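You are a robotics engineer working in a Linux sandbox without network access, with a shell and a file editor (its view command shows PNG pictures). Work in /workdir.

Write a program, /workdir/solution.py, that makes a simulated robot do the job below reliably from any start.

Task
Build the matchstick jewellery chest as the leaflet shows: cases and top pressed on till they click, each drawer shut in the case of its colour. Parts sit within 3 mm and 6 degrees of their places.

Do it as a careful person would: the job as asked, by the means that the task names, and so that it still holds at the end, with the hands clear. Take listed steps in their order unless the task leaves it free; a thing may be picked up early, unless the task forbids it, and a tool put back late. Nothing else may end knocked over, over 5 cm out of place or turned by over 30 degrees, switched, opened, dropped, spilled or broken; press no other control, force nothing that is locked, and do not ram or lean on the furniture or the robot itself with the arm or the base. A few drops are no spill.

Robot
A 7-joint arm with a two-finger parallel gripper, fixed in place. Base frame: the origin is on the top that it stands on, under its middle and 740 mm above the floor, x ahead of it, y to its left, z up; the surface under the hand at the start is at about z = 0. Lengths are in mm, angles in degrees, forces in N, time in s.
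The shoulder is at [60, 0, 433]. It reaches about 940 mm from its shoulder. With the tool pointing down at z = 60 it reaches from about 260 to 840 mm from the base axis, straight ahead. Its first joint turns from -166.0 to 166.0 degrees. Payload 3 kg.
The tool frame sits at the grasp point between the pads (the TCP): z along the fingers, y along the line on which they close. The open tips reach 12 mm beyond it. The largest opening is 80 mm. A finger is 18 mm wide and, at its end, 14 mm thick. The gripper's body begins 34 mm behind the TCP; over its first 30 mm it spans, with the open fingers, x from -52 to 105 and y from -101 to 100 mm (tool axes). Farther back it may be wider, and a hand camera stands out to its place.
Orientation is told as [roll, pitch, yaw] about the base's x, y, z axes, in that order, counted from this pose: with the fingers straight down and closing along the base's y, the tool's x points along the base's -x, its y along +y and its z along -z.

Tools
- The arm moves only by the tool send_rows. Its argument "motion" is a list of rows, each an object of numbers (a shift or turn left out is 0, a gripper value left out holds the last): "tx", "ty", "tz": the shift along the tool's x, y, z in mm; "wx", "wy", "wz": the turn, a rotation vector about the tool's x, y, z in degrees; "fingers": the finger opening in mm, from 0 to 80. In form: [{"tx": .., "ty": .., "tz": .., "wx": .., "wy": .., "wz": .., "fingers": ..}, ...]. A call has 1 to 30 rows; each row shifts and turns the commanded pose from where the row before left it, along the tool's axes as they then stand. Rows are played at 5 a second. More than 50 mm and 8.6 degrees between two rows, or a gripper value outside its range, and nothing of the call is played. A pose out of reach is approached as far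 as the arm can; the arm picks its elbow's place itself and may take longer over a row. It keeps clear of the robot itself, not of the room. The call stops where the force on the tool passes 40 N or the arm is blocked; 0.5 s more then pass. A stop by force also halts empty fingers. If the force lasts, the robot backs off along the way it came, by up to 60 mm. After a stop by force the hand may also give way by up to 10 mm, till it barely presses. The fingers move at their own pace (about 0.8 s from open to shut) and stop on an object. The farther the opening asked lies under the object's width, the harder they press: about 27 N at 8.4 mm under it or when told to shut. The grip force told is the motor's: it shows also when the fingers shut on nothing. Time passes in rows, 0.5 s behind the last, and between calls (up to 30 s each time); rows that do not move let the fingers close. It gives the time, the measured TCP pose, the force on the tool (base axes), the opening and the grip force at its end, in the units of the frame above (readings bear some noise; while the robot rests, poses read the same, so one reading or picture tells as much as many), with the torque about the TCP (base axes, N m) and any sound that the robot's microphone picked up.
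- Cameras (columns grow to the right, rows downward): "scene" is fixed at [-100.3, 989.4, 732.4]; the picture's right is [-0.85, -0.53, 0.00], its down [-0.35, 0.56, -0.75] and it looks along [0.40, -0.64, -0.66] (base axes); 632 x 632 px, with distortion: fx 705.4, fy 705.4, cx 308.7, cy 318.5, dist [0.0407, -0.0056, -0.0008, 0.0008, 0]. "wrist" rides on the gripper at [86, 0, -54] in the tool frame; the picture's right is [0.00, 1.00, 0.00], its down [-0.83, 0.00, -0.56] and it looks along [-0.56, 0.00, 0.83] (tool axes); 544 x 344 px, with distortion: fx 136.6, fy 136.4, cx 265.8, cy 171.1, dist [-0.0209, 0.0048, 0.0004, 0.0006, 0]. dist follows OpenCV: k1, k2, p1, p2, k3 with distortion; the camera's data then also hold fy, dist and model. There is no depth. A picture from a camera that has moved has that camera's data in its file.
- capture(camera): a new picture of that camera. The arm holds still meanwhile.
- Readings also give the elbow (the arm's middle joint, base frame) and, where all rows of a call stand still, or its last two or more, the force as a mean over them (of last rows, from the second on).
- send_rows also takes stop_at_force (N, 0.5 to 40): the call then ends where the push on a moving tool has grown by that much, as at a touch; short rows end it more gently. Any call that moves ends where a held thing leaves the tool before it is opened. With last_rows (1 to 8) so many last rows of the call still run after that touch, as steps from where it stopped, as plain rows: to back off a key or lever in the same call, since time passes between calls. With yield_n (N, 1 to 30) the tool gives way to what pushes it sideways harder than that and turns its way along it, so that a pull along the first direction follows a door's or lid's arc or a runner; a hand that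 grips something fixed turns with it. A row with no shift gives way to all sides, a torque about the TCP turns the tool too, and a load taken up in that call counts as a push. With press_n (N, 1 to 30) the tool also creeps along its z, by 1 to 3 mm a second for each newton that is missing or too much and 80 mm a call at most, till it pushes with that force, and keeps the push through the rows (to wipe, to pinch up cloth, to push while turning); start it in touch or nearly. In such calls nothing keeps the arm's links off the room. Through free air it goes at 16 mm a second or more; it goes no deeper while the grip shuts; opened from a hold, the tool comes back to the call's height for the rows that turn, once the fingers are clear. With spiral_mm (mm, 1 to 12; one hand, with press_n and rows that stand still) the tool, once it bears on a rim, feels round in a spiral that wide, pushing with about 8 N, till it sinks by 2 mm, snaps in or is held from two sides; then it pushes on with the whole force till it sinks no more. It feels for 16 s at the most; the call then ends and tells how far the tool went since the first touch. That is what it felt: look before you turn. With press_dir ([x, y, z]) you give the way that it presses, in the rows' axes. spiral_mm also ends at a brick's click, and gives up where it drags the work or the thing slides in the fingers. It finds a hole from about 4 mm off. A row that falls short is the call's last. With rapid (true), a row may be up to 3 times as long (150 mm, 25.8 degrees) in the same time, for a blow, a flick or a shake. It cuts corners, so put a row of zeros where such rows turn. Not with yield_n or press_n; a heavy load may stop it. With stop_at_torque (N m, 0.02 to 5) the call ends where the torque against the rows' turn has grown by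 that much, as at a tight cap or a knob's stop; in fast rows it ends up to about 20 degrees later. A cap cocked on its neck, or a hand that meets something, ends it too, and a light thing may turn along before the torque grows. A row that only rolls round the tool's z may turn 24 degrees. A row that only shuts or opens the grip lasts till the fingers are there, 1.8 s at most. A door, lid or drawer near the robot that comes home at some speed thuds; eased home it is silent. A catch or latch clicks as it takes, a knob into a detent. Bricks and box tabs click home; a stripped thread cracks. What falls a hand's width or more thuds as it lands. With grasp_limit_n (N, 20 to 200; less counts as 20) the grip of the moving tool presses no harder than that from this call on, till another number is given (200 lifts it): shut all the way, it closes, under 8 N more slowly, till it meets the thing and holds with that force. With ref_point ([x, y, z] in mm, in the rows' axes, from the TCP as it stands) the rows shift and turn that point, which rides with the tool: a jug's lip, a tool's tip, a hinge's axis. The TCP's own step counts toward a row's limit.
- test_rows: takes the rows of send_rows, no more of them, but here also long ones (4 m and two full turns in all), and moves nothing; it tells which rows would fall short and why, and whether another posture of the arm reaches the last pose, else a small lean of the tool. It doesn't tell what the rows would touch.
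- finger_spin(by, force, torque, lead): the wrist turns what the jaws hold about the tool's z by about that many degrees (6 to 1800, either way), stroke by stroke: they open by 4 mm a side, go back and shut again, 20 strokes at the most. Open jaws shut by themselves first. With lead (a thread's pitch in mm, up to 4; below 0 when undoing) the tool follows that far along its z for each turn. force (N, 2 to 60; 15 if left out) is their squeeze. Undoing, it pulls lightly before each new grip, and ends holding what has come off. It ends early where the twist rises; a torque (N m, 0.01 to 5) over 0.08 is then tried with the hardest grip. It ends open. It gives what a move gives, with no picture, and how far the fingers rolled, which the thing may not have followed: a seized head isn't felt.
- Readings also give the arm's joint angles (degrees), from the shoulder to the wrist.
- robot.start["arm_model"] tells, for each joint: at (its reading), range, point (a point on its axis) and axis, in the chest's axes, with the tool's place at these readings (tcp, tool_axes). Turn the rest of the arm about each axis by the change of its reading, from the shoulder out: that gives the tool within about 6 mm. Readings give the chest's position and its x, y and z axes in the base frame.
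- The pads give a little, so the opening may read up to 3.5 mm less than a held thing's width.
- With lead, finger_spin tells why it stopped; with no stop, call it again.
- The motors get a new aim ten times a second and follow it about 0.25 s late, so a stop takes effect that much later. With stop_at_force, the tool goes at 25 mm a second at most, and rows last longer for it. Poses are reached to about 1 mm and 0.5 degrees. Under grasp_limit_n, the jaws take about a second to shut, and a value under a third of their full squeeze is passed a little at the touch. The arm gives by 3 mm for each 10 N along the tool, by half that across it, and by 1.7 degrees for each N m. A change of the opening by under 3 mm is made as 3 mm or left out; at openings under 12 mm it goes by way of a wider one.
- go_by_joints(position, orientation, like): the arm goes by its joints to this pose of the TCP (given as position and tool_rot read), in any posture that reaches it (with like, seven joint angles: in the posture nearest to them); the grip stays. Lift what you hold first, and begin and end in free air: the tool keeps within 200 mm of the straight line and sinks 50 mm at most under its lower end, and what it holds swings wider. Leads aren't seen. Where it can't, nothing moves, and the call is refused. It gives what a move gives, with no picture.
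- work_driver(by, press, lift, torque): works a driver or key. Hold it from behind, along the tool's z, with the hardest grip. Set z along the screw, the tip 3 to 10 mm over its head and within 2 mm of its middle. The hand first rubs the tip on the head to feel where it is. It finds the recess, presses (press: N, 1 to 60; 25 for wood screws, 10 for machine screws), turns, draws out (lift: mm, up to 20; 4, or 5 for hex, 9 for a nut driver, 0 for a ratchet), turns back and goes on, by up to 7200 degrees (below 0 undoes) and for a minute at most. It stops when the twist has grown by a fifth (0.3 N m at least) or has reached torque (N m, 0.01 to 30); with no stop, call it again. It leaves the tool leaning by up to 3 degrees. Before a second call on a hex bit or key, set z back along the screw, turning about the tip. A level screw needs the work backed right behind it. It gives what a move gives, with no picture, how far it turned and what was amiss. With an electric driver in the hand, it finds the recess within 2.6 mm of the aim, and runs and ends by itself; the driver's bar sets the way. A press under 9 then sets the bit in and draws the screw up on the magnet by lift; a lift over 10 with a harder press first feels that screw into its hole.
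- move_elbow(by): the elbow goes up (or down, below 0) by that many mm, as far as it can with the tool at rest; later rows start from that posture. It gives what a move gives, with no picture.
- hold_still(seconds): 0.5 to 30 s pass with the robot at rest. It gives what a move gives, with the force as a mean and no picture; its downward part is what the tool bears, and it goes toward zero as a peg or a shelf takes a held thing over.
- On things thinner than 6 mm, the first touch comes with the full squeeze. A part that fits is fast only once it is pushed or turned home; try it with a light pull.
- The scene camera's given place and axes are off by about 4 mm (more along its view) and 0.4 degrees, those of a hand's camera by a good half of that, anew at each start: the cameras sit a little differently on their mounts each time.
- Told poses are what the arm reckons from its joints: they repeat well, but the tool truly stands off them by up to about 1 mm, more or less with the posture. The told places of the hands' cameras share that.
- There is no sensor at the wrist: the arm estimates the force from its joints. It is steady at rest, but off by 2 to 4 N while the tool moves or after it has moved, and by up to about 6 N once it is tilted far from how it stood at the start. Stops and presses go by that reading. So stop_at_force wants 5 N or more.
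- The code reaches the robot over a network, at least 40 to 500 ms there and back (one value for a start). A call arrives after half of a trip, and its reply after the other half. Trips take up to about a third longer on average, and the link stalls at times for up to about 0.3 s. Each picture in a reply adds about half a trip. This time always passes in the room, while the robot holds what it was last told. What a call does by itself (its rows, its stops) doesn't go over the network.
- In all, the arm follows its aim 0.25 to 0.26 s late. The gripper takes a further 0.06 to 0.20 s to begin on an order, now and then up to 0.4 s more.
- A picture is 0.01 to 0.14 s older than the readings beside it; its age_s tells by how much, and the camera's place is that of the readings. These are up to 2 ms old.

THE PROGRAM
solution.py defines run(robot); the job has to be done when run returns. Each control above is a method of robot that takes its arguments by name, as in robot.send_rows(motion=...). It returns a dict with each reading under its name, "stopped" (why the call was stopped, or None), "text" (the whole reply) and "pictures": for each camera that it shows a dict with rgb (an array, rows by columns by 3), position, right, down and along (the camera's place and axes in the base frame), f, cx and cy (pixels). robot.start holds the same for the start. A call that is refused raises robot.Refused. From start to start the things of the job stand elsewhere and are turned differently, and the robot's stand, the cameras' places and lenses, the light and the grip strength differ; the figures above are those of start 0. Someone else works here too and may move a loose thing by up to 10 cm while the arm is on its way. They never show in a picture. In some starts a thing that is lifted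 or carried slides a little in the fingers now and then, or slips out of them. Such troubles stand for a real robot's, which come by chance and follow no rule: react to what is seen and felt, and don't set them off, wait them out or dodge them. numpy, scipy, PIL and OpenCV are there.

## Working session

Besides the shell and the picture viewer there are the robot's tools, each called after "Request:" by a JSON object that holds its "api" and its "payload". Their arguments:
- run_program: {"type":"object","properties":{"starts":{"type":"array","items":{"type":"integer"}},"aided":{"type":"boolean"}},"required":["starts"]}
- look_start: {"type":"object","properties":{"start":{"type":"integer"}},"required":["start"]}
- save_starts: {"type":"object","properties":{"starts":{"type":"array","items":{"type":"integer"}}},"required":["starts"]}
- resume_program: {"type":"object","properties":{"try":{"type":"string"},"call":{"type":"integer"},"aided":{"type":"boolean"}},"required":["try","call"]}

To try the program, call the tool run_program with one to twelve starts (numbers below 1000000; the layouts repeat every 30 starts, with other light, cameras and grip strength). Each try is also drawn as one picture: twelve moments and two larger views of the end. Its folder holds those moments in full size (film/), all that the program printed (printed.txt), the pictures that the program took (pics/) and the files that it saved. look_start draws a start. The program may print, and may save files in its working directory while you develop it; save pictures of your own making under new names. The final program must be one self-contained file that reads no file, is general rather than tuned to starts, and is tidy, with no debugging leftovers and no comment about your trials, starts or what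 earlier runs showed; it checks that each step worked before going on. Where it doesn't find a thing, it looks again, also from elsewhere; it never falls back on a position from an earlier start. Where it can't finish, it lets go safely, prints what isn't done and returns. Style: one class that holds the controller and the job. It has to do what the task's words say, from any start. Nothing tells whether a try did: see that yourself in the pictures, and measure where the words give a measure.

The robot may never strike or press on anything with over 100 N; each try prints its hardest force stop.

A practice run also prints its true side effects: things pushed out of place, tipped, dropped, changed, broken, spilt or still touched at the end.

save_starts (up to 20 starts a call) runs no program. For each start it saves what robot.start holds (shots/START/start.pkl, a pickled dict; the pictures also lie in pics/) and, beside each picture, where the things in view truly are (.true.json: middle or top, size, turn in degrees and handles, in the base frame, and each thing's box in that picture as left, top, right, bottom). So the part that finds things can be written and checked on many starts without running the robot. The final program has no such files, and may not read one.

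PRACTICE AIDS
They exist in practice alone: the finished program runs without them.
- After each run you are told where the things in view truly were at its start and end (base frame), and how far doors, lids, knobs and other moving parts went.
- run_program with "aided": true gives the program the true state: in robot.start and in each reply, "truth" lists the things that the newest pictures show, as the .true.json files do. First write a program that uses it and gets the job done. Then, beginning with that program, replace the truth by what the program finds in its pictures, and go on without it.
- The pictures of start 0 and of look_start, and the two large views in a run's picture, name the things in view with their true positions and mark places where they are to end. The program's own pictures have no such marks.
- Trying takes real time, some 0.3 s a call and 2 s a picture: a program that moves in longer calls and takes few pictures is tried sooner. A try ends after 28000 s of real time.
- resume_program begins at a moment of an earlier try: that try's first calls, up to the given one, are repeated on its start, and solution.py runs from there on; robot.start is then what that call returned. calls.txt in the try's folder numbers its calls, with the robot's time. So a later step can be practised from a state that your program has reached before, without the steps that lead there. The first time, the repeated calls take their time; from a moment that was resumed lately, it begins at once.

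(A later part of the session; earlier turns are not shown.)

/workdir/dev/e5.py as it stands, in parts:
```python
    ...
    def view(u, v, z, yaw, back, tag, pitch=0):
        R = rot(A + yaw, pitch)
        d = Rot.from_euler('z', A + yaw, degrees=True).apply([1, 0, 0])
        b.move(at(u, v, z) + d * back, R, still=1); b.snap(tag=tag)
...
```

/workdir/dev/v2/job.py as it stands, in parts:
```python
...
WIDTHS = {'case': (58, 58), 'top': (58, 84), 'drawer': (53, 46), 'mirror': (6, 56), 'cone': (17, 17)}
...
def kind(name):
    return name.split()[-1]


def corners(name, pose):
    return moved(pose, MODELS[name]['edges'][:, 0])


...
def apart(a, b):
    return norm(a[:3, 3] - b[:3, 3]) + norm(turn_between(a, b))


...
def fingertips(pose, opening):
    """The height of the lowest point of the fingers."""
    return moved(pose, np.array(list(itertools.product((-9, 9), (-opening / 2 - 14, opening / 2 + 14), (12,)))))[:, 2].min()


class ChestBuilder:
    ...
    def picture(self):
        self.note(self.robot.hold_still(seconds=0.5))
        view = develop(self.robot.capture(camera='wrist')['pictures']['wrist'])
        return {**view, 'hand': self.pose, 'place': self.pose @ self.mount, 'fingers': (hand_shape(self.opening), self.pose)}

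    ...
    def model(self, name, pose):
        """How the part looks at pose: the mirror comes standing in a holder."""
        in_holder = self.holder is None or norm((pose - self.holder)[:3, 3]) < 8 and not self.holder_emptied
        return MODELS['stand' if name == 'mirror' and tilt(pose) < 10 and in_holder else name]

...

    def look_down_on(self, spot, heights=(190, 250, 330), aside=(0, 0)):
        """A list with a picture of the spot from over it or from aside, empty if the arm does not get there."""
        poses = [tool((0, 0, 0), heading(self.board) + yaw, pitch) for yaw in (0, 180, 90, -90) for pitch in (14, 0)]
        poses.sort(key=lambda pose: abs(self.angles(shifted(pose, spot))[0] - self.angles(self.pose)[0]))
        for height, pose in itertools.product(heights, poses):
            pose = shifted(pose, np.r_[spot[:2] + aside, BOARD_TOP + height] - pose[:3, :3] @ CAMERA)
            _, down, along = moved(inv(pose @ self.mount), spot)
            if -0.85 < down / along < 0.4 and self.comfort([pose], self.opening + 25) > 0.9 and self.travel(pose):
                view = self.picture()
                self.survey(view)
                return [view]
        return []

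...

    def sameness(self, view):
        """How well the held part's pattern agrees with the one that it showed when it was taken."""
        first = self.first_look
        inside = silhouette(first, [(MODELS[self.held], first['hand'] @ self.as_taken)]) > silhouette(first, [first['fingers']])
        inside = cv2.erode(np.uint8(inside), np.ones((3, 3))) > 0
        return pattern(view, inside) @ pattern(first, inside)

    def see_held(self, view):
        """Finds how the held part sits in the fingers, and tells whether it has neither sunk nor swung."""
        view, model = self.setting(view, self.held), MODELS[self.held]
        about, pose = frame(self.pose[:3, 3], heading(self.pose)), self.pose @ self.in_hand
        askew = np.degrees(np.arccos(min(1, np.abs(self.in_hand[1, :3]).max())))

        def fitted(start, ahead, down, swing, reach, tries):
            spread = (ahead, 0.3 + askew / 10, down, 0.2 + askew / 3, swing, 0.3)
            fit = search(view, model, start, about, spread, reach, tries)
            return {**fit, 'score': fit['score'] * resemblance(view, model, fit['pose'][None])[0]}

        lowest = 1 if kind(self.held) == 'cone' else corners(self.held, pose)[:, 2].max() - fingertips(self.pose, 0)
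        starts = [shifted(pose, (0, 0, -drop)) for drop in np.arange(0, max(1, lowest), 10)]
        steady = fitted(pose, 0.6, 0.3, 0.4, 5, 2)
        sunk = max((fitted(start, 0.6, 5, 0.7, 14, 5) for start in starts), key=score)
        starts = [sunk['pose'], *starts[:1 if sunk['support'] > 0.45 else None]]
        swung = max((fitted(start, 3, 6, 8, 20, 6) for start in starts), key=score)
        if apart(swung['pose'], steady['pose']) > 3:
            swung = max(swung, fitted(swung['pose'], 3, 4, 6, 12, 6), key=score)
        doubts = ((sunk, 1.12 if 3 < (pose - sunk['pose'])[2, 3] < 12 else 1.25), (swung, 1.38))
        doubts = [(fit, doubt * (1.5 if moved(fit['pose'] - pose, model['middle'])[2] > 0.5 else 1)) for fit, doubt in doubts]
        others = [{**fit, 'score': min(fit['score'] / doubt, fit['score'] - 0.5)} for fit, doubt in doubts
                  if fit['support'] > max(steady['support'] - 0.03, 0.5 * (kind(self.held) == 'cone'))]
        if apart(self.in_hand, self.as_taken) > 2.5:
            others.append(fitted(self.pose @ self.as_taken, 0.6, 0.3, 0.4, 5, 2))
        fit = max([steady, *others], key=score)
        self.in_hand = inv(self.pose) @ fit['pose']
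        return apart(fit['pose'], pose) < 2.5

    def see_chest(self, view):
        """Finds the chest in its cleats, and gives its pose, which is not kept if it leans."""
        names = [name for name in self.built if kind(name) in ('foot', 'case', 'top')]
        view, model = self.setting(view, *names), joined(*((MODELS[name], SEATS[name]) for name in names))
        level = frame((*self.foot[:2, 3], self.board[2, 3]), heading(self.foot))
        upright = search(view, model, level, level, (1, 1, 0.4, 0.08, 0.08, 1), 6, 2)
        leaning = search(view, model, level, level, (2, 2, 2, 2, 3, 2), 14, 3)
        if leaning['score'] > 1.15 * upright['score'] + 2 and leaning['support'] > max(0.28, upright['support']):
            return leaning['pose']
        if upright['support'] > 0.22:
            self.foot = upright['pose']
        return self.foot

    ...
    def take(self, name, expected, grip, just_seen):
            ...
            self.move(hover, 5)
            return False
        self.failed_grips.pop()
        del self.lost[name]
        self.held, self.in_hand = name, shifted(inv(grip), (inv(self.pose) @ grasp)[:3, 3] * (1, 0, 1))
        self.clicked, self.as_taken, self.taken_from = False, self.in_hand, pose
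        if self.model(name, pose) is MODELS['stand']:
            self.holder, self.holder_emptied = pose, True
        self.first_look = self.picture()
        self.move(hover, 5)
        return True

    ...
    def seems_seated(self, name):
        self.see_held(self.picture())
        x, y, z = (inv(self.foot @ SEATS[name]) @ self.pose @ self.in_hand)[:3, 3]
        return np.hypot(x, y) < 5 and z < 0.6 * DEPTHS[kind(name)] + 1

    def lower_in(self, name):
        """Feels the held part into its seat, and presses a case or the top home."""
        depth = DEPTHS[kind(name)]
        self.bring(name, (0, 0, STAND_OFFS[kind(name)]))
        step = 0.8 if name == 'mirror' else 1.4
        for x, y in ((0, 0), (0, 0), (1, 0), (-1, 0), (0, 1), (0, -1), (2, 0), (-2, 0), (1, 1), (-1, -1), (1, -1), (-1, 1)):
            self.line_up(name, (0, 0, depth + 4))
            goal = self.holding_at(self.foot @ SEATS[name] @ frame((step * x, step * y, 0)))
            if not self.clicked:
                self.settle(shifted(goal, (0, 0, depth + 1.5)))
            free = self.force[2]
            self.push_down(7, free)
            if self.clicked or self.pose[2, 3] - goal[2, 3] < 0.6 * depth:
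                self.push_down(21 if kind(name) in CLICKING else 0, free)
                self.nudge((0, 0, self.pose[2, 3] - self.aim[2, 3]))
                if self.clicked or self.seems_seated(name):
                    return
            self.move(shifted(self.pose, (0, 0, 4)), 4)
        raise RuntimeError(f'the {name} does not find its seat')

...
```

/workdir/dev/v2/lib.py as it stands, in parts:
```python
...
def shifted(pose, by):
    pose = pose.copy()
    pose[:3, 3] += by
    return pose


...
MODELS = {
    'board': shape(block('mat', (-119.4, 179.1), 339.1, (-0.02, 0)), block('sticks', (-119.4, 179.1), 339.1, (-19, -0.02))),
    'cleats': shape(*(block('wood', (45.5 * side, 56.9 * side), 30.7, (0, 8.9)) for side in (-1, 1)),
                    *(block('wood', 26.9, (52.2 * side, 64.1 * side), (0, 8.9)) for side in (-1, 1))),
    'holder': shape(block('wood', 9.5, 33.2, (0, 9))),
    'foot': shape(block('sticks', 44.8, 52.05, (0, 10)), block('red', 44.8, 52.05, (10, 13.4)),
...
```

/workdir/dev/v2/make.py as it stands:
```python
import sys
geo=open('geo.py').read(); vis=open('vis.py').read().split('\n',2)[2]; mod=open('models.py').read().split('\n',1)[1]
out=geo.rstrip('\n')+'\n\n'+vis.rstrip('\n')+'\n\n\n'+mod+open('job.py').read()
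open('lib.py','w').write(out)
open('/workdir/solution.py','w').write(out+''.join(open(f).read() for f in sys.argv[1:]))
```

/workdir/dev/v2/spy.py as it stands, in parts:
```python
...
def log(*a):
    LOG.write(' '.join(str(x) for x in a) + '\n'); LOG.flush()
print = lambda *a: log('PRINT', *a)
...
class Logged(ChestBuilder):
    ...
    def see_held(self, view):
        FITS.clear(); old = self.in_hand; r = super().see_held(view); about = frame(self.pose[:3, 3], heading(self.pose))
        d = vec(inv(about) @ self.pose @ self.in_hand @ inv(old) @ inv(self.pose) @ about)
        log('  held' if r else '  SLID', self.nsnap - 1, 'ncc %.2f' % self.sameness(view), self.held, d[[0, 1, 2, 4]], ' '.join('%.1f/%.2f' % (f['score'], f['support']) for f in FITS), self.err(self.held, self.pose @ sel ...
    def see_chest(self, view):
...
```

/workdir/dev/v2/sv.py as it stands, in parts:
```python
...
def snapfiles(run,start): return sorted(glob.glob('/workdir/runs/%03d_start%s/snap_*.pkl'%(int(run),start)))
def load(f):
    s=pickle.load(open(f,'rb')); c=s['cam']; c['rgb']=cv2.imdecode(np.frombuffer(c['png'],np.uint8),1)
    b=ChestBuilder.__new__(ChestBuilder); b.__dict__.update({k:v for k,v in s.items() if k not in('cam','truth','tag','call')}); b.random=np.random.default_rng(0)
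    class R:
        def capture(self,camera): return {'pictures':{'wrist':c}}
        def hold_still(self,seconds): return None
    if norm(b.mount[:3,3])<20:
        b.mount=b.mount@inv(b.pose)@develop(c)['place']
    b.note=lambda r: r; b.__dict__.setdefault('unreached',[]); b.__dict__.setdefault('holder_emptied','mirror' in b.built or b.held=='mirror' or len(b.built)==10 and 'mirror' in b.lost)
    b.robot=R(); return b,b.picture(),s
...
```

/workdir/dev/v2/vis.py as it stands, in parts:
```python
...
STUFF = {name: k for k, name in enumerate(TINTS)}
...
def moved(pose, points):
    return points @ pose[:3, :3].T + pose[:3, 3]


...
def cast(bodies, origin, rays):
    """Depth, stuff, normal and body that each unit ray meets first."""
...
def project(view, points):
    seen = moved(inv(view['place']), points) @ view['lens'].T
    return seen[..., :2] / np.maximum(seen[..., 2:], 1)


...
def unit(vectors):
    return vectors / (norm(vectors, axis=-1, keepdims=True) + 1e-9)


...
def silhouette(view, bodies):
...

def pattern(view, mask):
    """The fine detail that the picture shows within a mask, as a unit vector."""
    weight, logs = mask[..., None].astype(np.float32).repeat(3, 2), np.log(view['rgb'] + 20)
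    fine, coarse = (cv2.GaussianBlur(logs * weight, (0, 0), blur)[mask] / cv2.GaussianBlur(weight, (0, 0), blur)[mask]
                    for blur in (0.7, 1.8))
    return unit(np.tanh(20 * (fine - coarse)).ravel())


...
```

View /workdir/tmp/a.png

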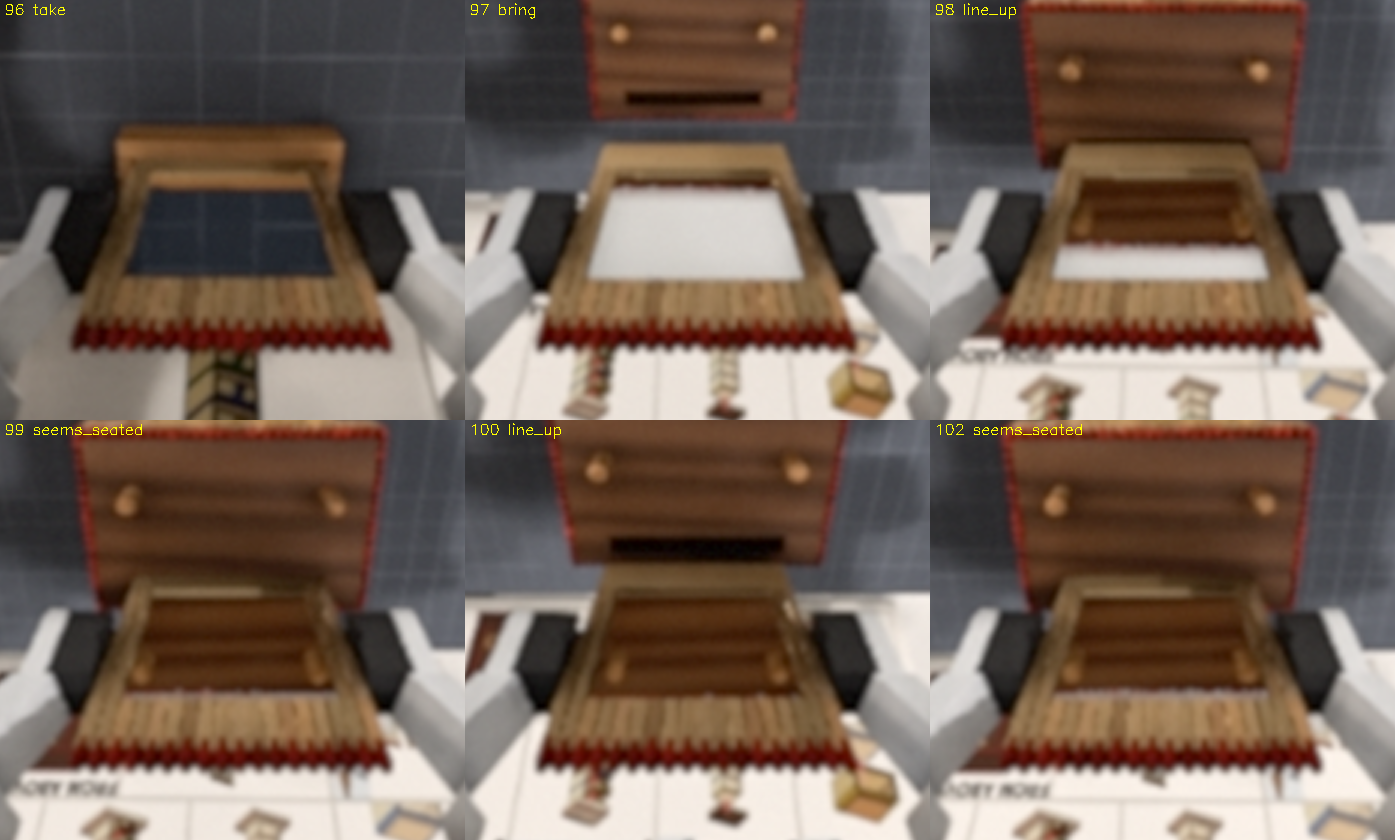

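```bash
cd /workdir/dev/v2 && export OMP_NUM_THREADS=1 && cat > t40.py <<'E'
from sv import *
import collections,re
from multiprocessing import Pool
def own(view,model,pose):
    mask=silhouette(view,[(model,pose)]); rows,cols=np.nonzero(mask)
    rays=unit(np.c_[cols,rows,np.ones(len(rows))]@(view['place'][:3,:3]@inv(view['lens'])).T)
    _,stuff,_,body=cast([(model,pose),view['fingers']],view['place'][:3,3],rays)
    mask[rows,cols]=(body==0)&(stuff!=STUFF['glass'])
    return cv2.erode(mask,np.ones((3,3)))>0
def pat(rgb,mask,bl):
    weight,logs=mask[...,None].astype(np.float32).repeat(3,2),np.log(rgb+20)
    fine,coarse=(cv2.GaussianBlur(logs*weight,(0,0),b)[mask]/cv2.GaussianBlur(weight,(0,0),b)[mask] for b in bl[:2])
    return unit(np.tanh(bl[2]*(fine-coarse)).ravel())
def warp(v,b,d):
    """the picture as it would be after the part sank by d mm (affine fit on its points)"""
    pose=b.pose@b.as_taken; pts=corners(b.held,pose); A,_=cv2.findHomography(project(v,pts),project(v,pts-(0,0,d)))
    return cv2.warpPerspective(v['rgb'],A,(544,344))
BL=((.7,1.8,20),(1,2.5,20),(1,2.5,8))
def one(st):
    out=[]
    for k,f in enumerate(snapfiles(42,st)):
        if 'look_down' in f or 'calib' in f: continue
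        b,v,s=load(f)
        if not b.held: continue
        if s['tag']=='take': m=own(v,MODELS[b.held],b.pose@b.as_taken); P=[pat(v['rgb'],m,bl) for bl in BL]; continue
        slid=apart(b.in_hand,b.as_taken)
        r=[[[pat(np.roll(im,d,0),m,bl)@p for d in (-1,0,1)] for bl,p in zip(BL,P)] for im in (v['rgb'],warp(v,b,2.5),warp(v,b,5))]
        out.append((kind(b.held),st,k,s['tag'],np.array(r)))
    return out
R=sum(Pool(2).map(one,(203,209,212,220,223,224,228,229)),[]); pickle.dump(R,open('/workdir/tmp/ncc.pkl','wb'))
np.set_printoptions(precision=2,suppress=True,linewidth=200)
real={(224,30),(224,31),(224,32),(224,46)}
for kd in WIDTHS:
    a=np.array([r[4] for r in R if r[0]==kd and r[1:3] not in real]); print(kd,len(a))
    for j,bl in enumerate(BL):
        for nm,x in (('0',a[:,:,j,1]),('max',a[:,:,j].max(-1))):
            print('  ',bl,nm,'steady',np.percentile(x[:,0],[0,5,25,50]),'2.5',np.percentile(x[:,1],[50,95,100]),'5',np.percentile(x[:,2],[50,95,100]))
for r in R:
    if r[1:3] in real: print(r[:4],r[4][0].max(-1))
E
python t40.py
```

```text
case 66
   (0.7, 1.8, 20) 0 steady [0.45 0.47 0.62 0.69] 2.5 [-0.03  0.11  0.15] 5 [-0.09 -0.04 -0.02]
   (0.7, 1.8, 20) max steady [0.45 0.47 0.62 0.69] 2.5 [0.11 0.24 0.33] 5 [-0.06  0.01  0.02]
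   (1, 2.5, 20) 0 steady [0.48 0.55 0.68 0.74] 2.5 [0.11 0.25 0.26] 5 [-0.14 -0.08 -0.04]
   (1, 2.5, 20) max steady [0.48 0.55 0.68 0.74] 2.5 [0.28 0.41 0.46] 5 [-0.09 -0.    0.03]
   (1, 2.5, 8) 0 steady [0.53 0.6  0.72 0.79] 2.5 [0.1  0.22 0.26] 5 [-0.15 -0.09 -0.07]
   (1, 2.5, 8) max steady [0.53 0.6  0.72 0.79] 2.5 [0.28 0.41 0.48] 5 [-0.09 -0.04  0.02]
top 14
   (0.7, 1.8, 20) 0 steady [0.48 0.49 0.58 0.68] 2.5 [0.26 0.37 0.38] 5 [-0.    0.04  0.05]
   (0.7, 1.8, 20) max steady [0.48 0.49 0.58 0.68] 2.5 [0.41 0.54 0.54] 5 [0.04 0.13 0.14]
   (1, 2.5, 20) 0 steady [0.6  0.61 0.69 0.73] 2.5 [0.41 0.51 0.52] 5 [0.11 0.21 0.22]
   (1, 2.5, 20) max steady [0.6  0.61 0.69 0.73] 2.5 [0.53 0.64 0.65] 5 [0.19 0.31 0.31]
   (1, 2.5, 8) 0 steady [0.66 0.68 0.72 0.79] 2.5 [0.4  0.52 0.52] 5 [0.05 0.18 0.19]
   (1, 2.5, 8) max steady [0.66 0.68 0.72 0.79] 2.5 [0.54 0.65 0.65] 5 [0.15 0.3  0.3 ]
drawer 157
   (0.7, 1.8, 20) 0 steady [0.37 0.44 0.6  0.75] 2.5 [0.59 0.82 0.85] 5 [0.46 0.61 0.7 ]
   (0.7, 1.8, 20) max steady [0.37 0.44 0.6  0.75] 2.5 [0.61 0.82 0.85] 5 [0.5  0.67 0.73]
   (1, 2.5, 20) 0 steady [0.43 0.46 0.66 0.8 ] 2.5 [0.73 0.89 0.91] 5 [0.6  0.75 0.78]
   (1, 2.5, 20) max steady [0.43 0.46 0.66 0.8 ] 2.5 [0.74 0.89 0.91] 5 [0.65 0.79 0.82]
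   (1, 2.5, 8) 0 steady [0.44 0.49 0.75 0.87] 2.5 [0.79 0.93 0.94] 5 [0.64 0.8  0.84]
   (1, 2.5, 8) max steady [0.44 0.49 0.75 0.87] 2.5 [0.8  0.93 0.94] 5 [0.71 0.83 0.86]
mirror 31
   (0.7, 1.8, 20) 0 steady [0.36 0.4  0.55 0.63] 2.5 [0.02 0.11 0.12] 5 [-0.1  -0.    0.14]
   (0.7, 1.8, 20) max steady [0.36 0.4  0.55 0.63] 2.5 [0.17 0.3  0.33] 5 [-0.05  0.1   0.17]
   (1, 2.5, 20) 0 steady [0.38 0.4  0.56 0.65] 2.5 [0.01 0.15 0.16] 5 [-0.26 -0.1   0.04]
   (1, 2.5, 20) max steady [0.38 0.4  0.56 0.65] 2.5 [0.2  0.35 0.38] 5 [-0.18  0.04  0.09]
   (1, 2.5, 8) 0 steady [0.42 0.49 0.61 0.69] 2.5 [-0.05  0.07  0.11] 5 [-0.33 -0.13  0.  ]
   (1, 2.5, 8) max steady [0.42 0.49 0.61 0.69] 2.5 [0.15 0.33 0.35] 5 [-0.21  0.03  0.09]
cone 51
   (0.7, 1.8, 20) 0 steady [0.04 0.31 0.58 0.63] 2.5 [0.54 0.74 0.79] 5 [0.54 0.69 0.74]
   (0.7, 1.8, 20) max steady [0.15 0.33 0.59 0.66] 2.5 [0.62 0.75 0.81] 5 [0.55 0.74 0.8 ]
   (1, 2.5, 20) 0 steady [0.11 0.38 0.63 0.69] 2.5 [0.61 0.79 0.82] 5 [0.62 0.77 0.79]
   (1, 2.5, 20) max steady [0.22 0.42 0.65 0.7 ] 2.5 [0.7  0.8  0.84] 5 [0.62 0.8  0.83]
   (1, 2.5, 8) 0 steady [0.06 0.4  0.66 0.72] 2.5 [0.67 0.82 0.85] 5 [0.67 0.79 0.81]
   (1, 2.5, 8) max steady [0.19 0.42 0.68 0.75] 2.5 [0.73 0.83 0.87] 5 [0.67 0.82 0.85]
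('top', 224, 30, 'bring') [-0.01  0.09  0.05]
('top', 224, 31, 'bring') [-0.01  0.09  0.05]
('top', 224, 32, 'line_up') [-0.03  0.08  0.04]
('drawer', 224, 46, 'put_down') [-0.07 -0.11 -0.12]
```

```bash
cd /workdir/dev/v2 && export OMP_NUM_THREADS=1 && python - <<'E'
def rep(a,b,n=1):
    global s
    assert s.count(a)==n,(a,s.count(a)); s=s.replace(a,b)
s=open('vis.py').read()
rep('''def pattern(view, mask):
''','''def matt_face(view, model, pose):
    """The pixels that show a body in the fingers, without its glass."""
    mask = silhouette(view, [(model, pose)])
    rows, columns = np.nonzero(mask)
    rays = unit(np.c_[columns, rows, np.ones(len(rows))] @ (view['place'][:3, :3] @ inv(view['lens'])).T)
    _, stuff, _, body = cast([(model, pose), view['fingers']], view['place'][:3, 3], rays)
    mask[rows, columns] = (body == 0) & (stuff != STUFF['glass'])
    return cv2.erode(mask, np.ones((3, 3))) > 0


def pattern(view, mask):
''')
rep("for blur in (0.7, 1.8))","for blur in (1, 2.5))")
rep("np.tanh(20 * (fine - coarse))","np.tanh(8 * (fine - coarse))")
open('vis.py','w').write(s)
s=open('job.py').read()
rep('''        self.first_look = self.picture()
''','''        self.first_look = self.picture() if name == 'mirror' else None
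''')
a=s.index('    def sameness(self'); b=s.index('    def see_held(self')
s=s[:a]+'''    def looks_as_taken(self, view):
        """Whether the held part shows the same pattern at the same pixels as when it was taken."""
        if self.first_look is None:
            return False
        face = matt_face(self.first_look, MODELS[self.held], self.first_look['hand'] @ self.as_taken)
        return pattern(view, face) @ pattern(self.first_look, face) > 0.33

    def has_slid(self):
        return apart(self.in_hand, self.as_taken) > 2.5

'''+s[b:]
a=s.index("        lowest = 1 if kind(self.held) == 'cone'"); b=s.index('    def see_chest(self')
s=s[:a]+'''        def slid():
            lowest = 1 if kind(self.held) == 'cone' else corners(self.held, pose)[:, 2].max() - fingertips(self.pose, 0)
            starts = [shifted(pose, (0, 0, -drop)) for drop in np.arange(0, max(1, lowest), 10)]
            sunk = max((fitted(start, 0.6, 5, 0.7, 14, 5) for start in starts), key=score)
            starts = [sunk['pose'], *starts[:1 if sunk['support'] > 0.45 else None]]
            swung = max((fitted(start, 3, 6, 8, 20, 6) for start in starts), key=score)
            if apart(swung['pose'], steady['pose']) > 3:
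                swung = max(swung, fitted(swung['pose'], 3, 4, 6, 12, 6), key=score)
            for fit, doubt in ((sunk, 1.12 if 3 < (pose - sunk['pose'])[2, 3] < 12 else 1.25), (swung, 1.38)):
                risen = moved(fit['pose'] - pose, model['middle'])[2] > 0.5
                if fit['support'] > max(steady['support'] - 0.03, 0.5 * (kind(self.held) == 'cone')):
                    yield {**fit, 'score': min(fit['score'] / (doubt * (1.5 if risen else 1)), fit['score'] - 0.5)}

        steady = fitted(pose, 0.6, 0.3, 0.4, 5, 2)
        as_taken = fitted(self.pose @ self.as_taken, 0.6, 0.3, 0.4, 5, 2) if self.has_slid() else steady
        best = as_taken if self.looks_as_taken(view) else max(steady, as_taken, *slid(), key=score)
        self.in_hand = inv(self.pose) @ best['pose']
        return apart(best['pose'], pose) < 2.5

'''+s[b:]
rep("if self.clicked or self.seems_seated(name):","if self.clicked or not self.has_slid() or self.seems_seated(name):")
open('job.py','w').write(s)
s=open('spy.py').read()
rep("""'ncc %.2f' % self.sameness(view), self.held,""","""'same' * int(self.looks_as_taken(view)), self.held,""")
open('spy.py','w').write(s)
s=open('sv.py').read()
rep("b.__dict__.setdefault('unreached',[]);","b.__dict__.setdefault('unreached',[]); b.first_look=None;")
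open('sv.py','w').write(s)
E
python make.py spy.py && cat > t41.py <<'E'
from sv import *
for st in (203,209,212,220,223,224,228,229):
    o=[]
    for k,f in enumerate(snapfiles(42,st)):
        if 'look_down' in f or 'calib' in f: continue
        s=pickle.load(open(f,'rb'))
        if s['held']!='mirror': continue
        b,v,s=load(f)
        if s['tag']=='take': first=v; continue
        b.first_look=first; ok=b.see_held(v); o.append('%d:%s%s%.1f'%(k,'='*int(b.looks_as_taken(v)),'' if ok else 'S',apart(b.in_hand,b.as_taken)))
    print(st,*o)
E
python t41.py; grep -n "def see_held" -A32 job.py
```

```text
203 74:=0.6 75:=0.8 76:=0.7
209 75:=0.6 76:=0.6 77:=0.7
212 88:=0.7 89:=0.5 90:=0.6 91:=0.6
220 89:=0.4 90:=0.6 91:=0.8
223 89:=0.5 90:=0.6 91:=0.9
224 97:=0.8 98:=0.8 99:=0.8 100:=S0.5 101:=0.8 102:=0.9 103:=S1.2 104:=1.0 105:=0.4
228 73:=0.9 74:=1.1 75:=0.8
229 99:=0.6 100:=0.7 101:=0.7
625:    def see_held(self, view):
626-        """Finds how the held part sits in the fingers, and tells whether it has neither sunk nor swung."""
627-        view, model = self.setting(view, self.held), MODELS[self.held]
628-        about, pose = frame(self.pose[:3, 3], heading(self.pose)), self.pose @ self.in_hand
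629-        askew = np.degrees(np.arccos(min(1, np.abs(self.in_hand[1, :3]).max())))
630-
631-        def fitted(start, ahead, down, swing, reach, tries):
632-            spread = (ahead, 0.3 + askew / 10, down, 0.2 + askew / 3, swing, 0.3)
633-            fit = search(view, model, start, about, spread, reach, tries)
634-            return {**fit, 'score': fit['score'] * resemblance(view, model, fit['pose'][None])[0]}
635-
636-        def slid():
637-            lowest = 1 if kind(self.held) == 'cone' else corners(self.held, pose)[:, 2].max() - fingertips(self.pose, 0)
638-            starts = [shifted(pose, (0, 0, -drop)) for drop in np.arange(0, max(1, lowest), 10)]
639-            sunk = max((fitted(start, 0.6, 5, 0.7, 14, 5) for start in starts), key=score)
640-            starts = [sunk['pose'], *starts[:1 if sunk['support'] > 0.45 else None]]
641-            swung = max((fitted(start, 3, 6, 8, 20, 6) for start in starts), key=score)
642-            if apart(swung['pose'], steady['pose']) > 3:
643-                swung = max(swung, fitted(swung['pose'], 3, 4, 6, 12, 6), key=score)
644-            for fit, doubt in ((sunk, 1.12 if 3 < (pose - sunk['pose'])[2, 3] < 12 else 1.25), (swung, 1.38)):
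645-                risen = moved(fit['pose'] - pose, model['middle'])[2] > 0.5
646-                if fit['support'] > max(steady['support'] - 0.03, 0.5 * (kind(self.held) == 'cone')):
647-                    yield {**fit, 'score': min(fit['score'] / (doubt * (1.5 if risen else 1)), fit['score'] - 0.5)}
648-
649-        steady = fitted(pose, 0.6, 0.3, 0.4, 5, 2)
650-        as_taken = fitted(self.pose @ self.as_taken, 0.6, 0.3, 0.4, 5, 2) if self.has_slid() else steady
651-        best = as_taken if self.looks_as_taken(view) else max(steady, as_taken, *slid(), key=score)
652-        self.in_hand = inv(self.pose) @ best['pose']
653-        return apart(best['pose'], pose) < 2.5
654-
655-    def see_chest(self, view):
656-        """Finds the chest in its cleats, and gives its pose, which is not kept if it leans."""
657-        names = [name for name in self.built if kind(name) in ('foot', 'case', 'top')]
```

```bash
cd /workdir/runs && grep -H -E "^  LEANS ([1-9]|[0-9][0-9])" 03[7-9]_*/log.txt 04*/log.txt | sed -E 's/ +/ /g' | cut -c1-140 | head -40; cd ../dev/v2; export OMP_NUM_THREADS=1; python sv.py 42 203 "[86,88]" 2 1.5 1 "(100,0,444,300)"
```

```text
037_start225/log.txt: LEANS 4.7 71 [ 3.2 -0.2 -0.9 0.8] 16.3/0.45 24.1/0.40 BAD [ 2.2 -0.2 -0.6] a1 t5/0
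037_start225/log.txt: LEANS 4.2 76 [ 1.8 -0.4 -1.3 0. ] 16.3/0.49 21.2/0.39 BAD [ 0.8 -0.4 -0.9] a-0 t4/0
037_start225/log.txt: LEANS 6.9 78 [ 2. -0.3 -0.5 0. ] 15.5/0.46 21.8/0.45 BAD [ 0.6 -0.3 -0.1] a-0 t7/0
038_start218/log.txt: LEANS 1.2 47 [-0.5 -0.1 0.7 -0.1] 66.0/0.36 87.1/0.42 err [-0.2 -0.2 -0.9] a-0 t1/1
038_start219/log.txt: LEANS 4.6 70 [-0.3 -0.1 2.4 -0.2] -4.7/0.10 23.4/0.50 err [ 0.6 0.1 -1.8] a-0 t5/5
038_start219/log.txt: LEANS 3.0 71 [-1.1 -0. 1.9 0.1] 12.2/0.23 46.4/0.51 err [-0.9 0.2 -1.3] a0 t3/3
038_start219/log.txt: LEANS 2.3 72 [ 0.4 -0.5 1. -0.2] 15.9/0.25 36.5/0.37 err [ 0.7 -0.3 -1.1] a-0 t2/2
038_start219/log.txt: LEANS 4.0 74 [-1. -0.1 1.9 -0.3] -5.7/0.08 17.9/0.45 err [ 0. 0.1 -1.2] a-0 t4/4
038_start224/log.txt: LEANS 1.2 40 [ 0. 0.4 1.5 -0.1] 43.3/0.29 58.7/0.34 err [-0.3 -0.8 0.2] a-0 t1/1
038_start224/log.txt: LEANS 1.9 76 [-4.5 0.5 -0.3 0.1] 3.7/0.20 6.3/0.23 BAD [-4.7 -0.6 -0.6] a0 t2/0
039_start229/log.txt: LEANS 4.1 128 [1.8 0.5 0.1 0.1] 5.5/0.25 19.0/0.33 BAD [ 1.5 0.2 -0.3] a0 t4/0
039_start231/log.txt: LEANS 1.0 34 [-0.1 -0.1 0.7 0.2] 58.6/0.36 72.7/0.41 err [ 0.7 0.5 -1.6] a0 t1/1
042_start203/log.txt: LEANS 4.1 86 [ 2.6 0.1 -0.2 0.7] 6.1/0.28 12.3/0.34 BAD [ 2.1 -0.1 -0.7] a1 t4/0
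042_start203/log.txt: LEANS 4.1 87 [ 2.5 0.1 -0.1 0.7] 5.8/0.28 11.4/0.33 BAD [ 2.1 -0.1 -0.6] a1 t4/0
042_start228/log.txt: LEANS 1.8 42 [-0. -0.3 1.2 0.1] 75.4/0.46 111.1/0.60 err [ 0.6 -0.2 -0.4] a0 t2/2
```

View /workdir/tmp/a.png

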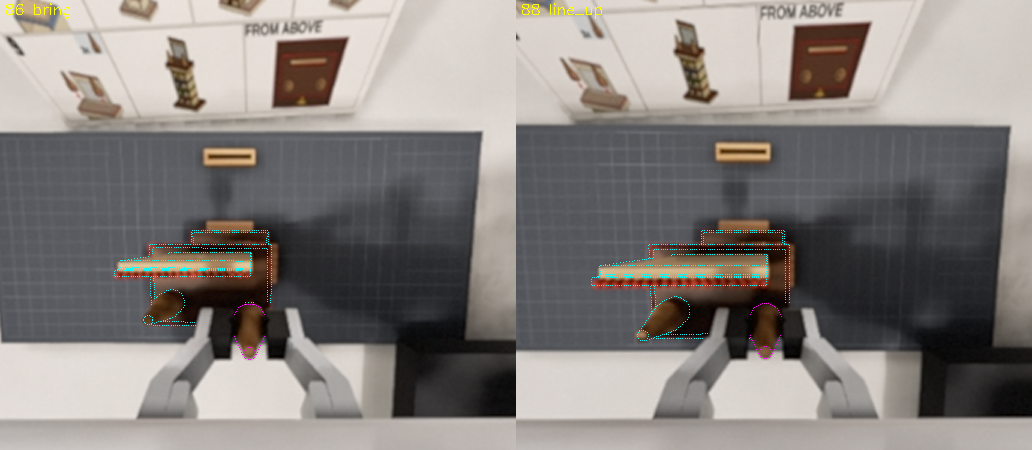

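```bash
cd /workdir/dev/v2 && sed -i "s/leaning\['support'\] > max(0.28, upright\['support'\])/leaning['support'] > max(0.35, upright['support'])/" job.py && grep -n "max(0.35" job.py && python make.py spy.py exp5.py && python -m pyflakes /workdir/solution.py 2>/dev/null | head; rm -f /workdir/runs/042_*/pics/* ; df -h /workdir | tail -1
```

```text
662:        if leaning['score'] > 1.15 * upright['score'] + 2 and leaning['support'] > max(0.35, upright['support']):
/dev/vda        252G  4.3G   77G   6% /
```

Request:
{"api": "run_program", "payload": {"starts": [1021,1026,1028,249,255,242], "aided": true}}

```text
start 1021: the program ran to its end; ended at 1602 s after 909 calls; force stops 0; side effects: none; picture: runs/043_start1021/film.png
truly, at the start (base frame, mm): red little drawer middle [359.0, -34.0, 36.0], turned -135.0 degrees; green little drawer middle [360.0, 107.0, 36.0], turned -135.0 degrees; blue little drawer middle [289.0, 36.0, 36.0], turned -135.0 degrees; yellow little drawer middle [430.0, 36.0, 36.0], turned -135.0 degrees; little mirror middle [604.0, 68.0, 60.0], turned -135.0 degrees; ring cone middle [424.0, -106.0, 45.0], turned -135.0 degrees; ring cone middle [385.0, -145.0, 45.0], turned -135.0 degrees; red drawer case middle [666.0, 401.0, 44.0], turned -135.0 degrees; green drawer case middle [673.0, 225.0, 44.0], turned -135.0 degrees; blue drawer case middle [581.0, 317.0, 44.0], turned -135.0 degrees; yellow drawer case middle [758.0, 310.0, 44.0], turned -135.0 degrees; chest top middle [488.0, -43.0, 40.0], turned -135.0 degrees; chest foot middle [503.0, 168.0, 36.0], turned -135.0 degrees; drawer work board middle [525.0, 147.0, 19.0], turned -135.0 degrees; jewellery chest leaflet middle [747.0, -15.0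, 133.0], turned -137.0 degrees
truly, at the end (base frame, mm): red little drawer middle [498.0, 174.0, 58.0], turned -135.0 degrees; green little drawer middle [498.0, 174.0, 88.0], turned -135.0 degrees; blue little drawer middle [498.0, 175.0, 118.0], turned -135.0 degrees; yellow little drawer middle [498.0, 175.0, 148.0], turned -135.0 degrees; little mirror middle [517.0, 154.0, 202.0], turned -135.0 degrees; ring cone middle [477.0, 158.0, 194.0], turned -49.0 degrees; ring cone middle [515.0, 195.0, 194.0], turned 34.0 degrees; red drawer case middle [504.0, 168.0, 58.0], turned -135.0 degrees; green drawer case middle [504.0, 168.0, 88.0], turned -135.0 degrees; blue drawer case middle [504.0, 168.0, 118.0], turned -135.0 degrees; yellow drawer case middle [504.0, 168.0, 148.0], turned -135.0 degrees; chest top middle [504.0, 168.0, 174.0], turned -135.0 degrees; chest foot middle [504.0, 168.0, 36.0], turned -135.0 degrees; drawer work board middle [525.0, 147.0, 19.0], turned -135.0 degrees; jewellery chest leaflet middle [747.0, -15.0, 133.0], turned -137.0 degrees

start 1026: the program ran to its end; ended at 1870 s after 931 calls; force stops 0; side effects: none; picture: runs/043_start1026/film.png
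truly, at the start (base frame, mm): red little drawer middle [328.0, 180.0, 36.0], turned -90.0 degrees; green little drawer middle [228.0, 280.0, 36.0], turned -90.0 degrees; blue little drawer middle [228.0, 180.0, 36.0], turned -90.0 degrees; yellow little drawer middle [328.0, 280.0, 36.0], turned -90.0 degrees; little mirror middle [429.0, 425.0, 60.0], turned -90.0 degrees; ring cone middle [425.0, 175.0, 45.0], turned -90.0 degrees; ring cone middle [425.0, 120.0, 45.0], turned -90.0 degrees; red drawer case middle [237.0, 705.0, 44.0], turned -90.0 degrees; green drawer case middle [367.0, 585.0, 44.0], turned -90.0 degrees; blue drawer case middle [237.0, 585.0, 44.0], turned -90.0 degrees; yellow drawer case middle [367.0, 705.0, 44.0], turned -90.0 degrees; chest top middle [425.0, 265.0, 40.0], turned -90.0 degrees; chest foot middle [287.0, 425.0, 36.0], turned -90.0 degrees; drawer work board middle [317.0, 425.0, 19.0], turned -90.0 degrees
truly, at the end (base frame, mm): red little drawer middle [279.0, 426.0, 58.0], turned -90.0 degrees; green little drawer middle [279.0, 426.0, 88.0], turned -90.0 degrees; blue little drawer middle [279.0, 425.0, 118.0], turned -90.0 degrees; yellow little drawer middle [279.0, 426.0, 148.0], turned -90.0 degrees; little mirror middle [307.0, 425.0, 202.0], turned -90.0 degrees; ring cone middle [276.0, 452.0, 194.0], turned 144.0 degrees; ring cone middle [276.0, 399.0, 194.0], turned -2.0 degrees; red drawer case middle [287.0, 425.0, 58.0], turned -90.0 degrees; green drawer case middle [287.0, 425.0, 88.0], turned -90.0 degrees; blue drawer case middle [287.0, 425.0, 118.0], turned -90.0 degrees; yellow drawer case middle [287.0, 425.0, 148.0], turned -90.0 degrees; chest top middle [287.0, 425.0, 174.0], turned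 -90.0 degrees; chest foot middle [287.0, 425.0, 36.0], turned -90.0 degrees; drawer work board middle [317.0, 425.0, 19.0], turned -90.0 degrees; jewellery chest leaflet middle [594.0, 424.0, 133.0], turned -90.0 degrees

start 1028: the program ran to its end; ended at 2762 s after 1430 calls; force stops 0; side effects: none; picture: runs/043_start1028/film.png
truly, at the start (base frame, mm): red little drawer middle [328.0, 180.0, 36.0], turned -90.0 degrees; green little drawer middle [228.0, 280.0, 36.0], turned -90.0 degrees; blue little drawer middle [228.0, 180.0, 36.0], turned -90.0 degrees; yellow little drawer middle [328.0, 280.0, 36.0], turned -90.0 degrees; little mirror middle [429.0, 425.0, 60.0], turned -90.0 degrees; ring cone middle [425.0, 175.0, 45.0], turned -90.0 degrees; ring cone middle [425.0, 120.0, 45.0], turned -90.0 degrees; red drawer case middle [237.0, 705.0, 44.0], turned -90.0 degrees; green drawer case middle [367.0, 585.0, 44.0], turned -90.0 degrees; blue drawer case middle [237.0, 585.0, 44.0], turned -90.0 degrees; yellow drawer case middle [367.0, 705.0, 44.0], turned -90.0 degrees; chest top middle [425.0, 265.0, 40.0], turned -90.0 degrees; chest foot middle [287.0, 425.0, 36.0], turned -90.0 degrees; drawer work board middle [317.0, 425.0, 19.0], turned -90.0 degrees; jewellery chest leaflet middle [589.0, 432.0, 133.0], turned -90.0 degrees
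truly, at the end (base frame, mm): red little drawer middle [278.0, 425.0, 58.0], turned -90.0 degrees; green little drawer middle [278.0, 425.0, 88.0], turned -90.0 degrees; blue little drawer middle [278.0, 425.0, 118.0], turned -90.0 degrees; yellow little drawer middle [278.0, 425.0, 148.0], turned -90.0 degrees; little mirror middle [306.0, 425.0, 202.0], turned -90.0 degrees; ring cone middle [275.0, 398.0, 194.0], turned 43.0 degrees; ring cone middle [275.0, 452.0, 194.0], turned 33.0 degrees; red drawer case middle [287.0, 425.0, 58.0], turned -90.0 degrees; green drawer case middle [287.0, 425.0, 88.0], turned -90.0 degrees; blue drawer case middle [287.0, 425.0, 118.0], turned -90.0 degrees; yellow drawer case middle [287.0, 425.0, 148.0], turned -90.0 degrees; chest top middle [287.0, 425.0, 174.0], turned -90.0 degrees; chest foot middle [287.0, 425.0, 36.0], turned -90.0 degrees; drawer work board middle [317.0, 425.0, 19.0], turned -90.0 degrees; jewellery chest leaflet middle [597.0, 433.0, 133.0], turned -90.0 degrees

start 249: the program ran to its end; ended at 1415 s after 760 calls; force stops 0; side effects: none; picture: runs/043_start249/film.png
truly, at the start (base frame, mm): red little drawer middle [230.0, -228.0, 36.0], turned 180.0 degrees; green little drawer middle [330.0, -128.0, 36.0], turned 180.0 degrees; blue little drawer middle [230.0, -128.0, 36.0], turned 180.0 degrees; yellow little drawer middle [330.0, -228.0, 36.0], turned 180.0 degrees; little mirror middle [475.0, -329.0, 60.0], turned 180.0 degrees; ring cone middle [225.0, -325.0, 45.0], turned 180.0 degrees; ring cone middle [170.0, -325.0, 45.0], turned 180.0 degrees; red drawer case middle [755.0, -137.0, 44.0], turned 180.0 degrees; green drawer case middle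 [635.0, -267.0, 44.0], turned 180.0 degrees; blue drawer case middle [635.0, -137.0, 44.0], turned 180.0 degrees; yellow drawer case middle [755.0, -267.0, 44.0], turned 180.0 degrees; chest top middle [315.0, -325.0, 40.0], turned 180.0 degrees; chest foot middle [475.0, -187.0, 36.0], turned 180.0 degrees; drawer work board middle [475.0, -217.0, 19.0], turned 180.0 degrees
truly, at the end (base frame, mm): red little drawer middle [475.0, -179.0, 58.0], turned 179.0 degrees; green little drawer middle [475.0, -179.0, 88.0], turned 180.0 degrees; blue little drawer middle [475.0, -179.0, 118.0], turned 180.0 degrees; yellow little drawer middle [475.0, -179.0, 148.0], turned 180.0 degrees; little mirror middle [475.0, -207.0, 202.0], turned 180.0 degrees; ring cone middle [448.0, -176.0, 194.0], turned -120.0 degrees; ring cone middle [502.0, -177.0, 194.0], turned 1.0 degrees; red drawer case middle [475.0, -187.0, 58.0], turned 180.0 degrees; green drawer case middle [475.0, -187.0, 88.0], turned 180.0 degrees; blue drawer case middle [475.0, -187.0, 118.0], turned 180.0 degrees; yellow drawer case middle [475.0, -187.0, 148.0], turned 180.0 degrees; chest top middle [475.0, -187.0, 174.0], turned 180.0 degrees; chest foot middle [475.0, -187.0, 36.0], turned 180.0 degrees; drawer work board middle [475.0, -217.0, 19.0], turned 180.0 degrees; jewellery chest leaflet middle [515.0, -497.0, 133.0], turned -180.0 degrees

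start 255: the program ran to its end; ended at 2874 s after 1367 calls; force stops 1, the hardest at 40 N; side effects: none; picture: runs/043_start255/film.png
truly, at the start (base frame, mm): red little drawer middle [328.0, 130.0, 36.0], turned -90.0 degrees; green little drawer middle [228.0, 230.0, 36.0], turned -90.0 degrees; blue little drawer middle [228.0, 130.0, 36.0], turned -90.0 degrees; yellow little drawer middle [328.0, 230.0, 36.0], turned -90.0 degrees; little mirror middle [429.0, 375.0, 60.0], turned -90.0 degrees; ring cone middle [425.0, 125.0, 45.0], turned -90.0 degrees; ring cone middle [425.0, 70.0, 45.0], turned -90.0 degrees; red drawer case middle [237.0, 655.0, 44.0], turned -90.0 degrees; green drawer case middle [367.0, 535.0, 44.0], turned -90.0 degrees; blue drawer case middle [237.0, 535.0, 44.0], turned -90.0 degrees; yellow drawer case middle [367.0, 655.0, 44.0], turned -90.0 degrees; chest top middle [425.0, 215.0, 40.0], turned -90.0 degrees; chest foot middle [287.0, 375.0, 36.0], turned -90.0 degrees; drawer work board middle [317.0, 375.0, 19.0], turned -90.0 degrees; jewellery chest leaflet middle [582.0, 403.0, 133.0], turned -90.0 degrees
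truly, at the end (base frame, mm): red little drawer middle [284.0, 377.0, 58.0], turned -90.0 degrees; green little drawer middle [284.0, 377.0, 88.0], turned -89.0 degrees; blue little drawer middle [284.0, 376.0, 118.0], turned -89.0 degrees; yellow little drawer middle [284.0, 376.0, 148.0], turned -89.0 degrees; little mirror middle [312.0, 376.0, 202.0], turned -90.0 degrees; ring cone middle [281.0, 404.0, 194.0], turned -10.0 degrees; ring cone middle [282.0, 350.0, 194.0], turned -15.0 degrees; red drawer case middle [293.0, 377.0, 58.0], turned -90.0 degrees; green drawer case middle [293.0, 377.0, 88.0], turned -89.0 degrees; blue drawer case middle [293.0, 377.0, 118.0], turned -89.0 degrees; yellow drawer case middle [293.0, 377.0, 148.0], turned -89.0 degrees; chest top middle [293.0, 377.0, 174.0], turned -89.0 degrees; chest foot middle [293.0, 377.0, 36.0], turned -90.0 degrees; drawer work board middle [322.0, 376.0, 19.0], turned -90.0 degrees; jewellery chest leaflet middle [585.0, 403.0, 133.0], turned -89.0 degrees

start 242: the program ran to its end; ended at 1147 s after 610 calls; force stops 0; side effects: none; picture: runs/043_start242/film.png
truly, at the start (base frame, mm): red little drawer middle [328.0, 230.0, 36.0], turned -90.0 degrees; green little drawer middle [228.0, 330.0, 36.0], turned -90.0 degrees; blue little drawer middle [228.0, 230.0, 36.0], turned -90.0 degrees; yellow little drawer middle [328.0, 330.0, 36.0], turned -90.0 degrees; little mirror middle [429.0, 475.0, 60.0], turned -90.0 degrees; ring cone middle [425.0, 225.0, 45.0], turned -90.0 degrees; ring cone middle [425.0, 170.0, 45.0], turned -90.0 degrees; red drawer case middle [237.0, 755.0, 44.0], turned -90.0 degrees; green drawer case middle [367.0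, 635.0, 44.0], turned -90.0 degrees; blue drawer case middle [237.0, 635.0, 44.0], turned -90.0 degrees; yellow drawer case middle [367.0, 755.0, 44.0], turned -90.0 degrees; chest top middle [425.0, 315.0, 40.0], turned -90.0 degrees; chest foot middle [287.0, 475.0, 36.0], turned -90.0 degrees; drawer work board middle [317.0, 475.0, 19.0], turned -90.0 degrees
truly, at the end (base frame, mm): red little drawer middle [279.0, 475.0, 58.0], turned -90.0 degrees; green little drawer middle [279.0, 475.0, 88.0], turned -90.0 degrees; blue little drawer middle [279.0, 475.0, 118.0], turned -90.0 degrees; yellow little drawer middle [279.0, 475.0, 148.0], turned -90.0 degrees; little mirror middle [306.0, 475.0, 202.0], turned -90.0 degrees; ring cone middle [276.0, 502.0, 194.0], turned -27.0 degrees; ring cone middle [276.0, 448.0, 194.0], turned -11.0 degrees; red drawer case middle [287.0, 475.0, 58.0], turned -90.0 degrees; green drawer case middle [287.0, 475.0, 88.0], turned -90.0 degrees; blue drawer case middle [287.0, 475.0, 118.0], turned -90.0 degrees; yellow drawer case middle [287.0, 475.0, 148.0], turned -90.0 degrees; chest top middle [287.0, 475.0, 174.0], turned -90.0 degrees; chest foot middle [287.0, 475.0, 36.0], turned -90.0 degrees; drawer work board middle [317.0, 475.0, 19.0], turned -90.0 degrees; jewellery chest leaflet middle [587.0, 475.0, 133.0], turned -90.0 degrees
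```

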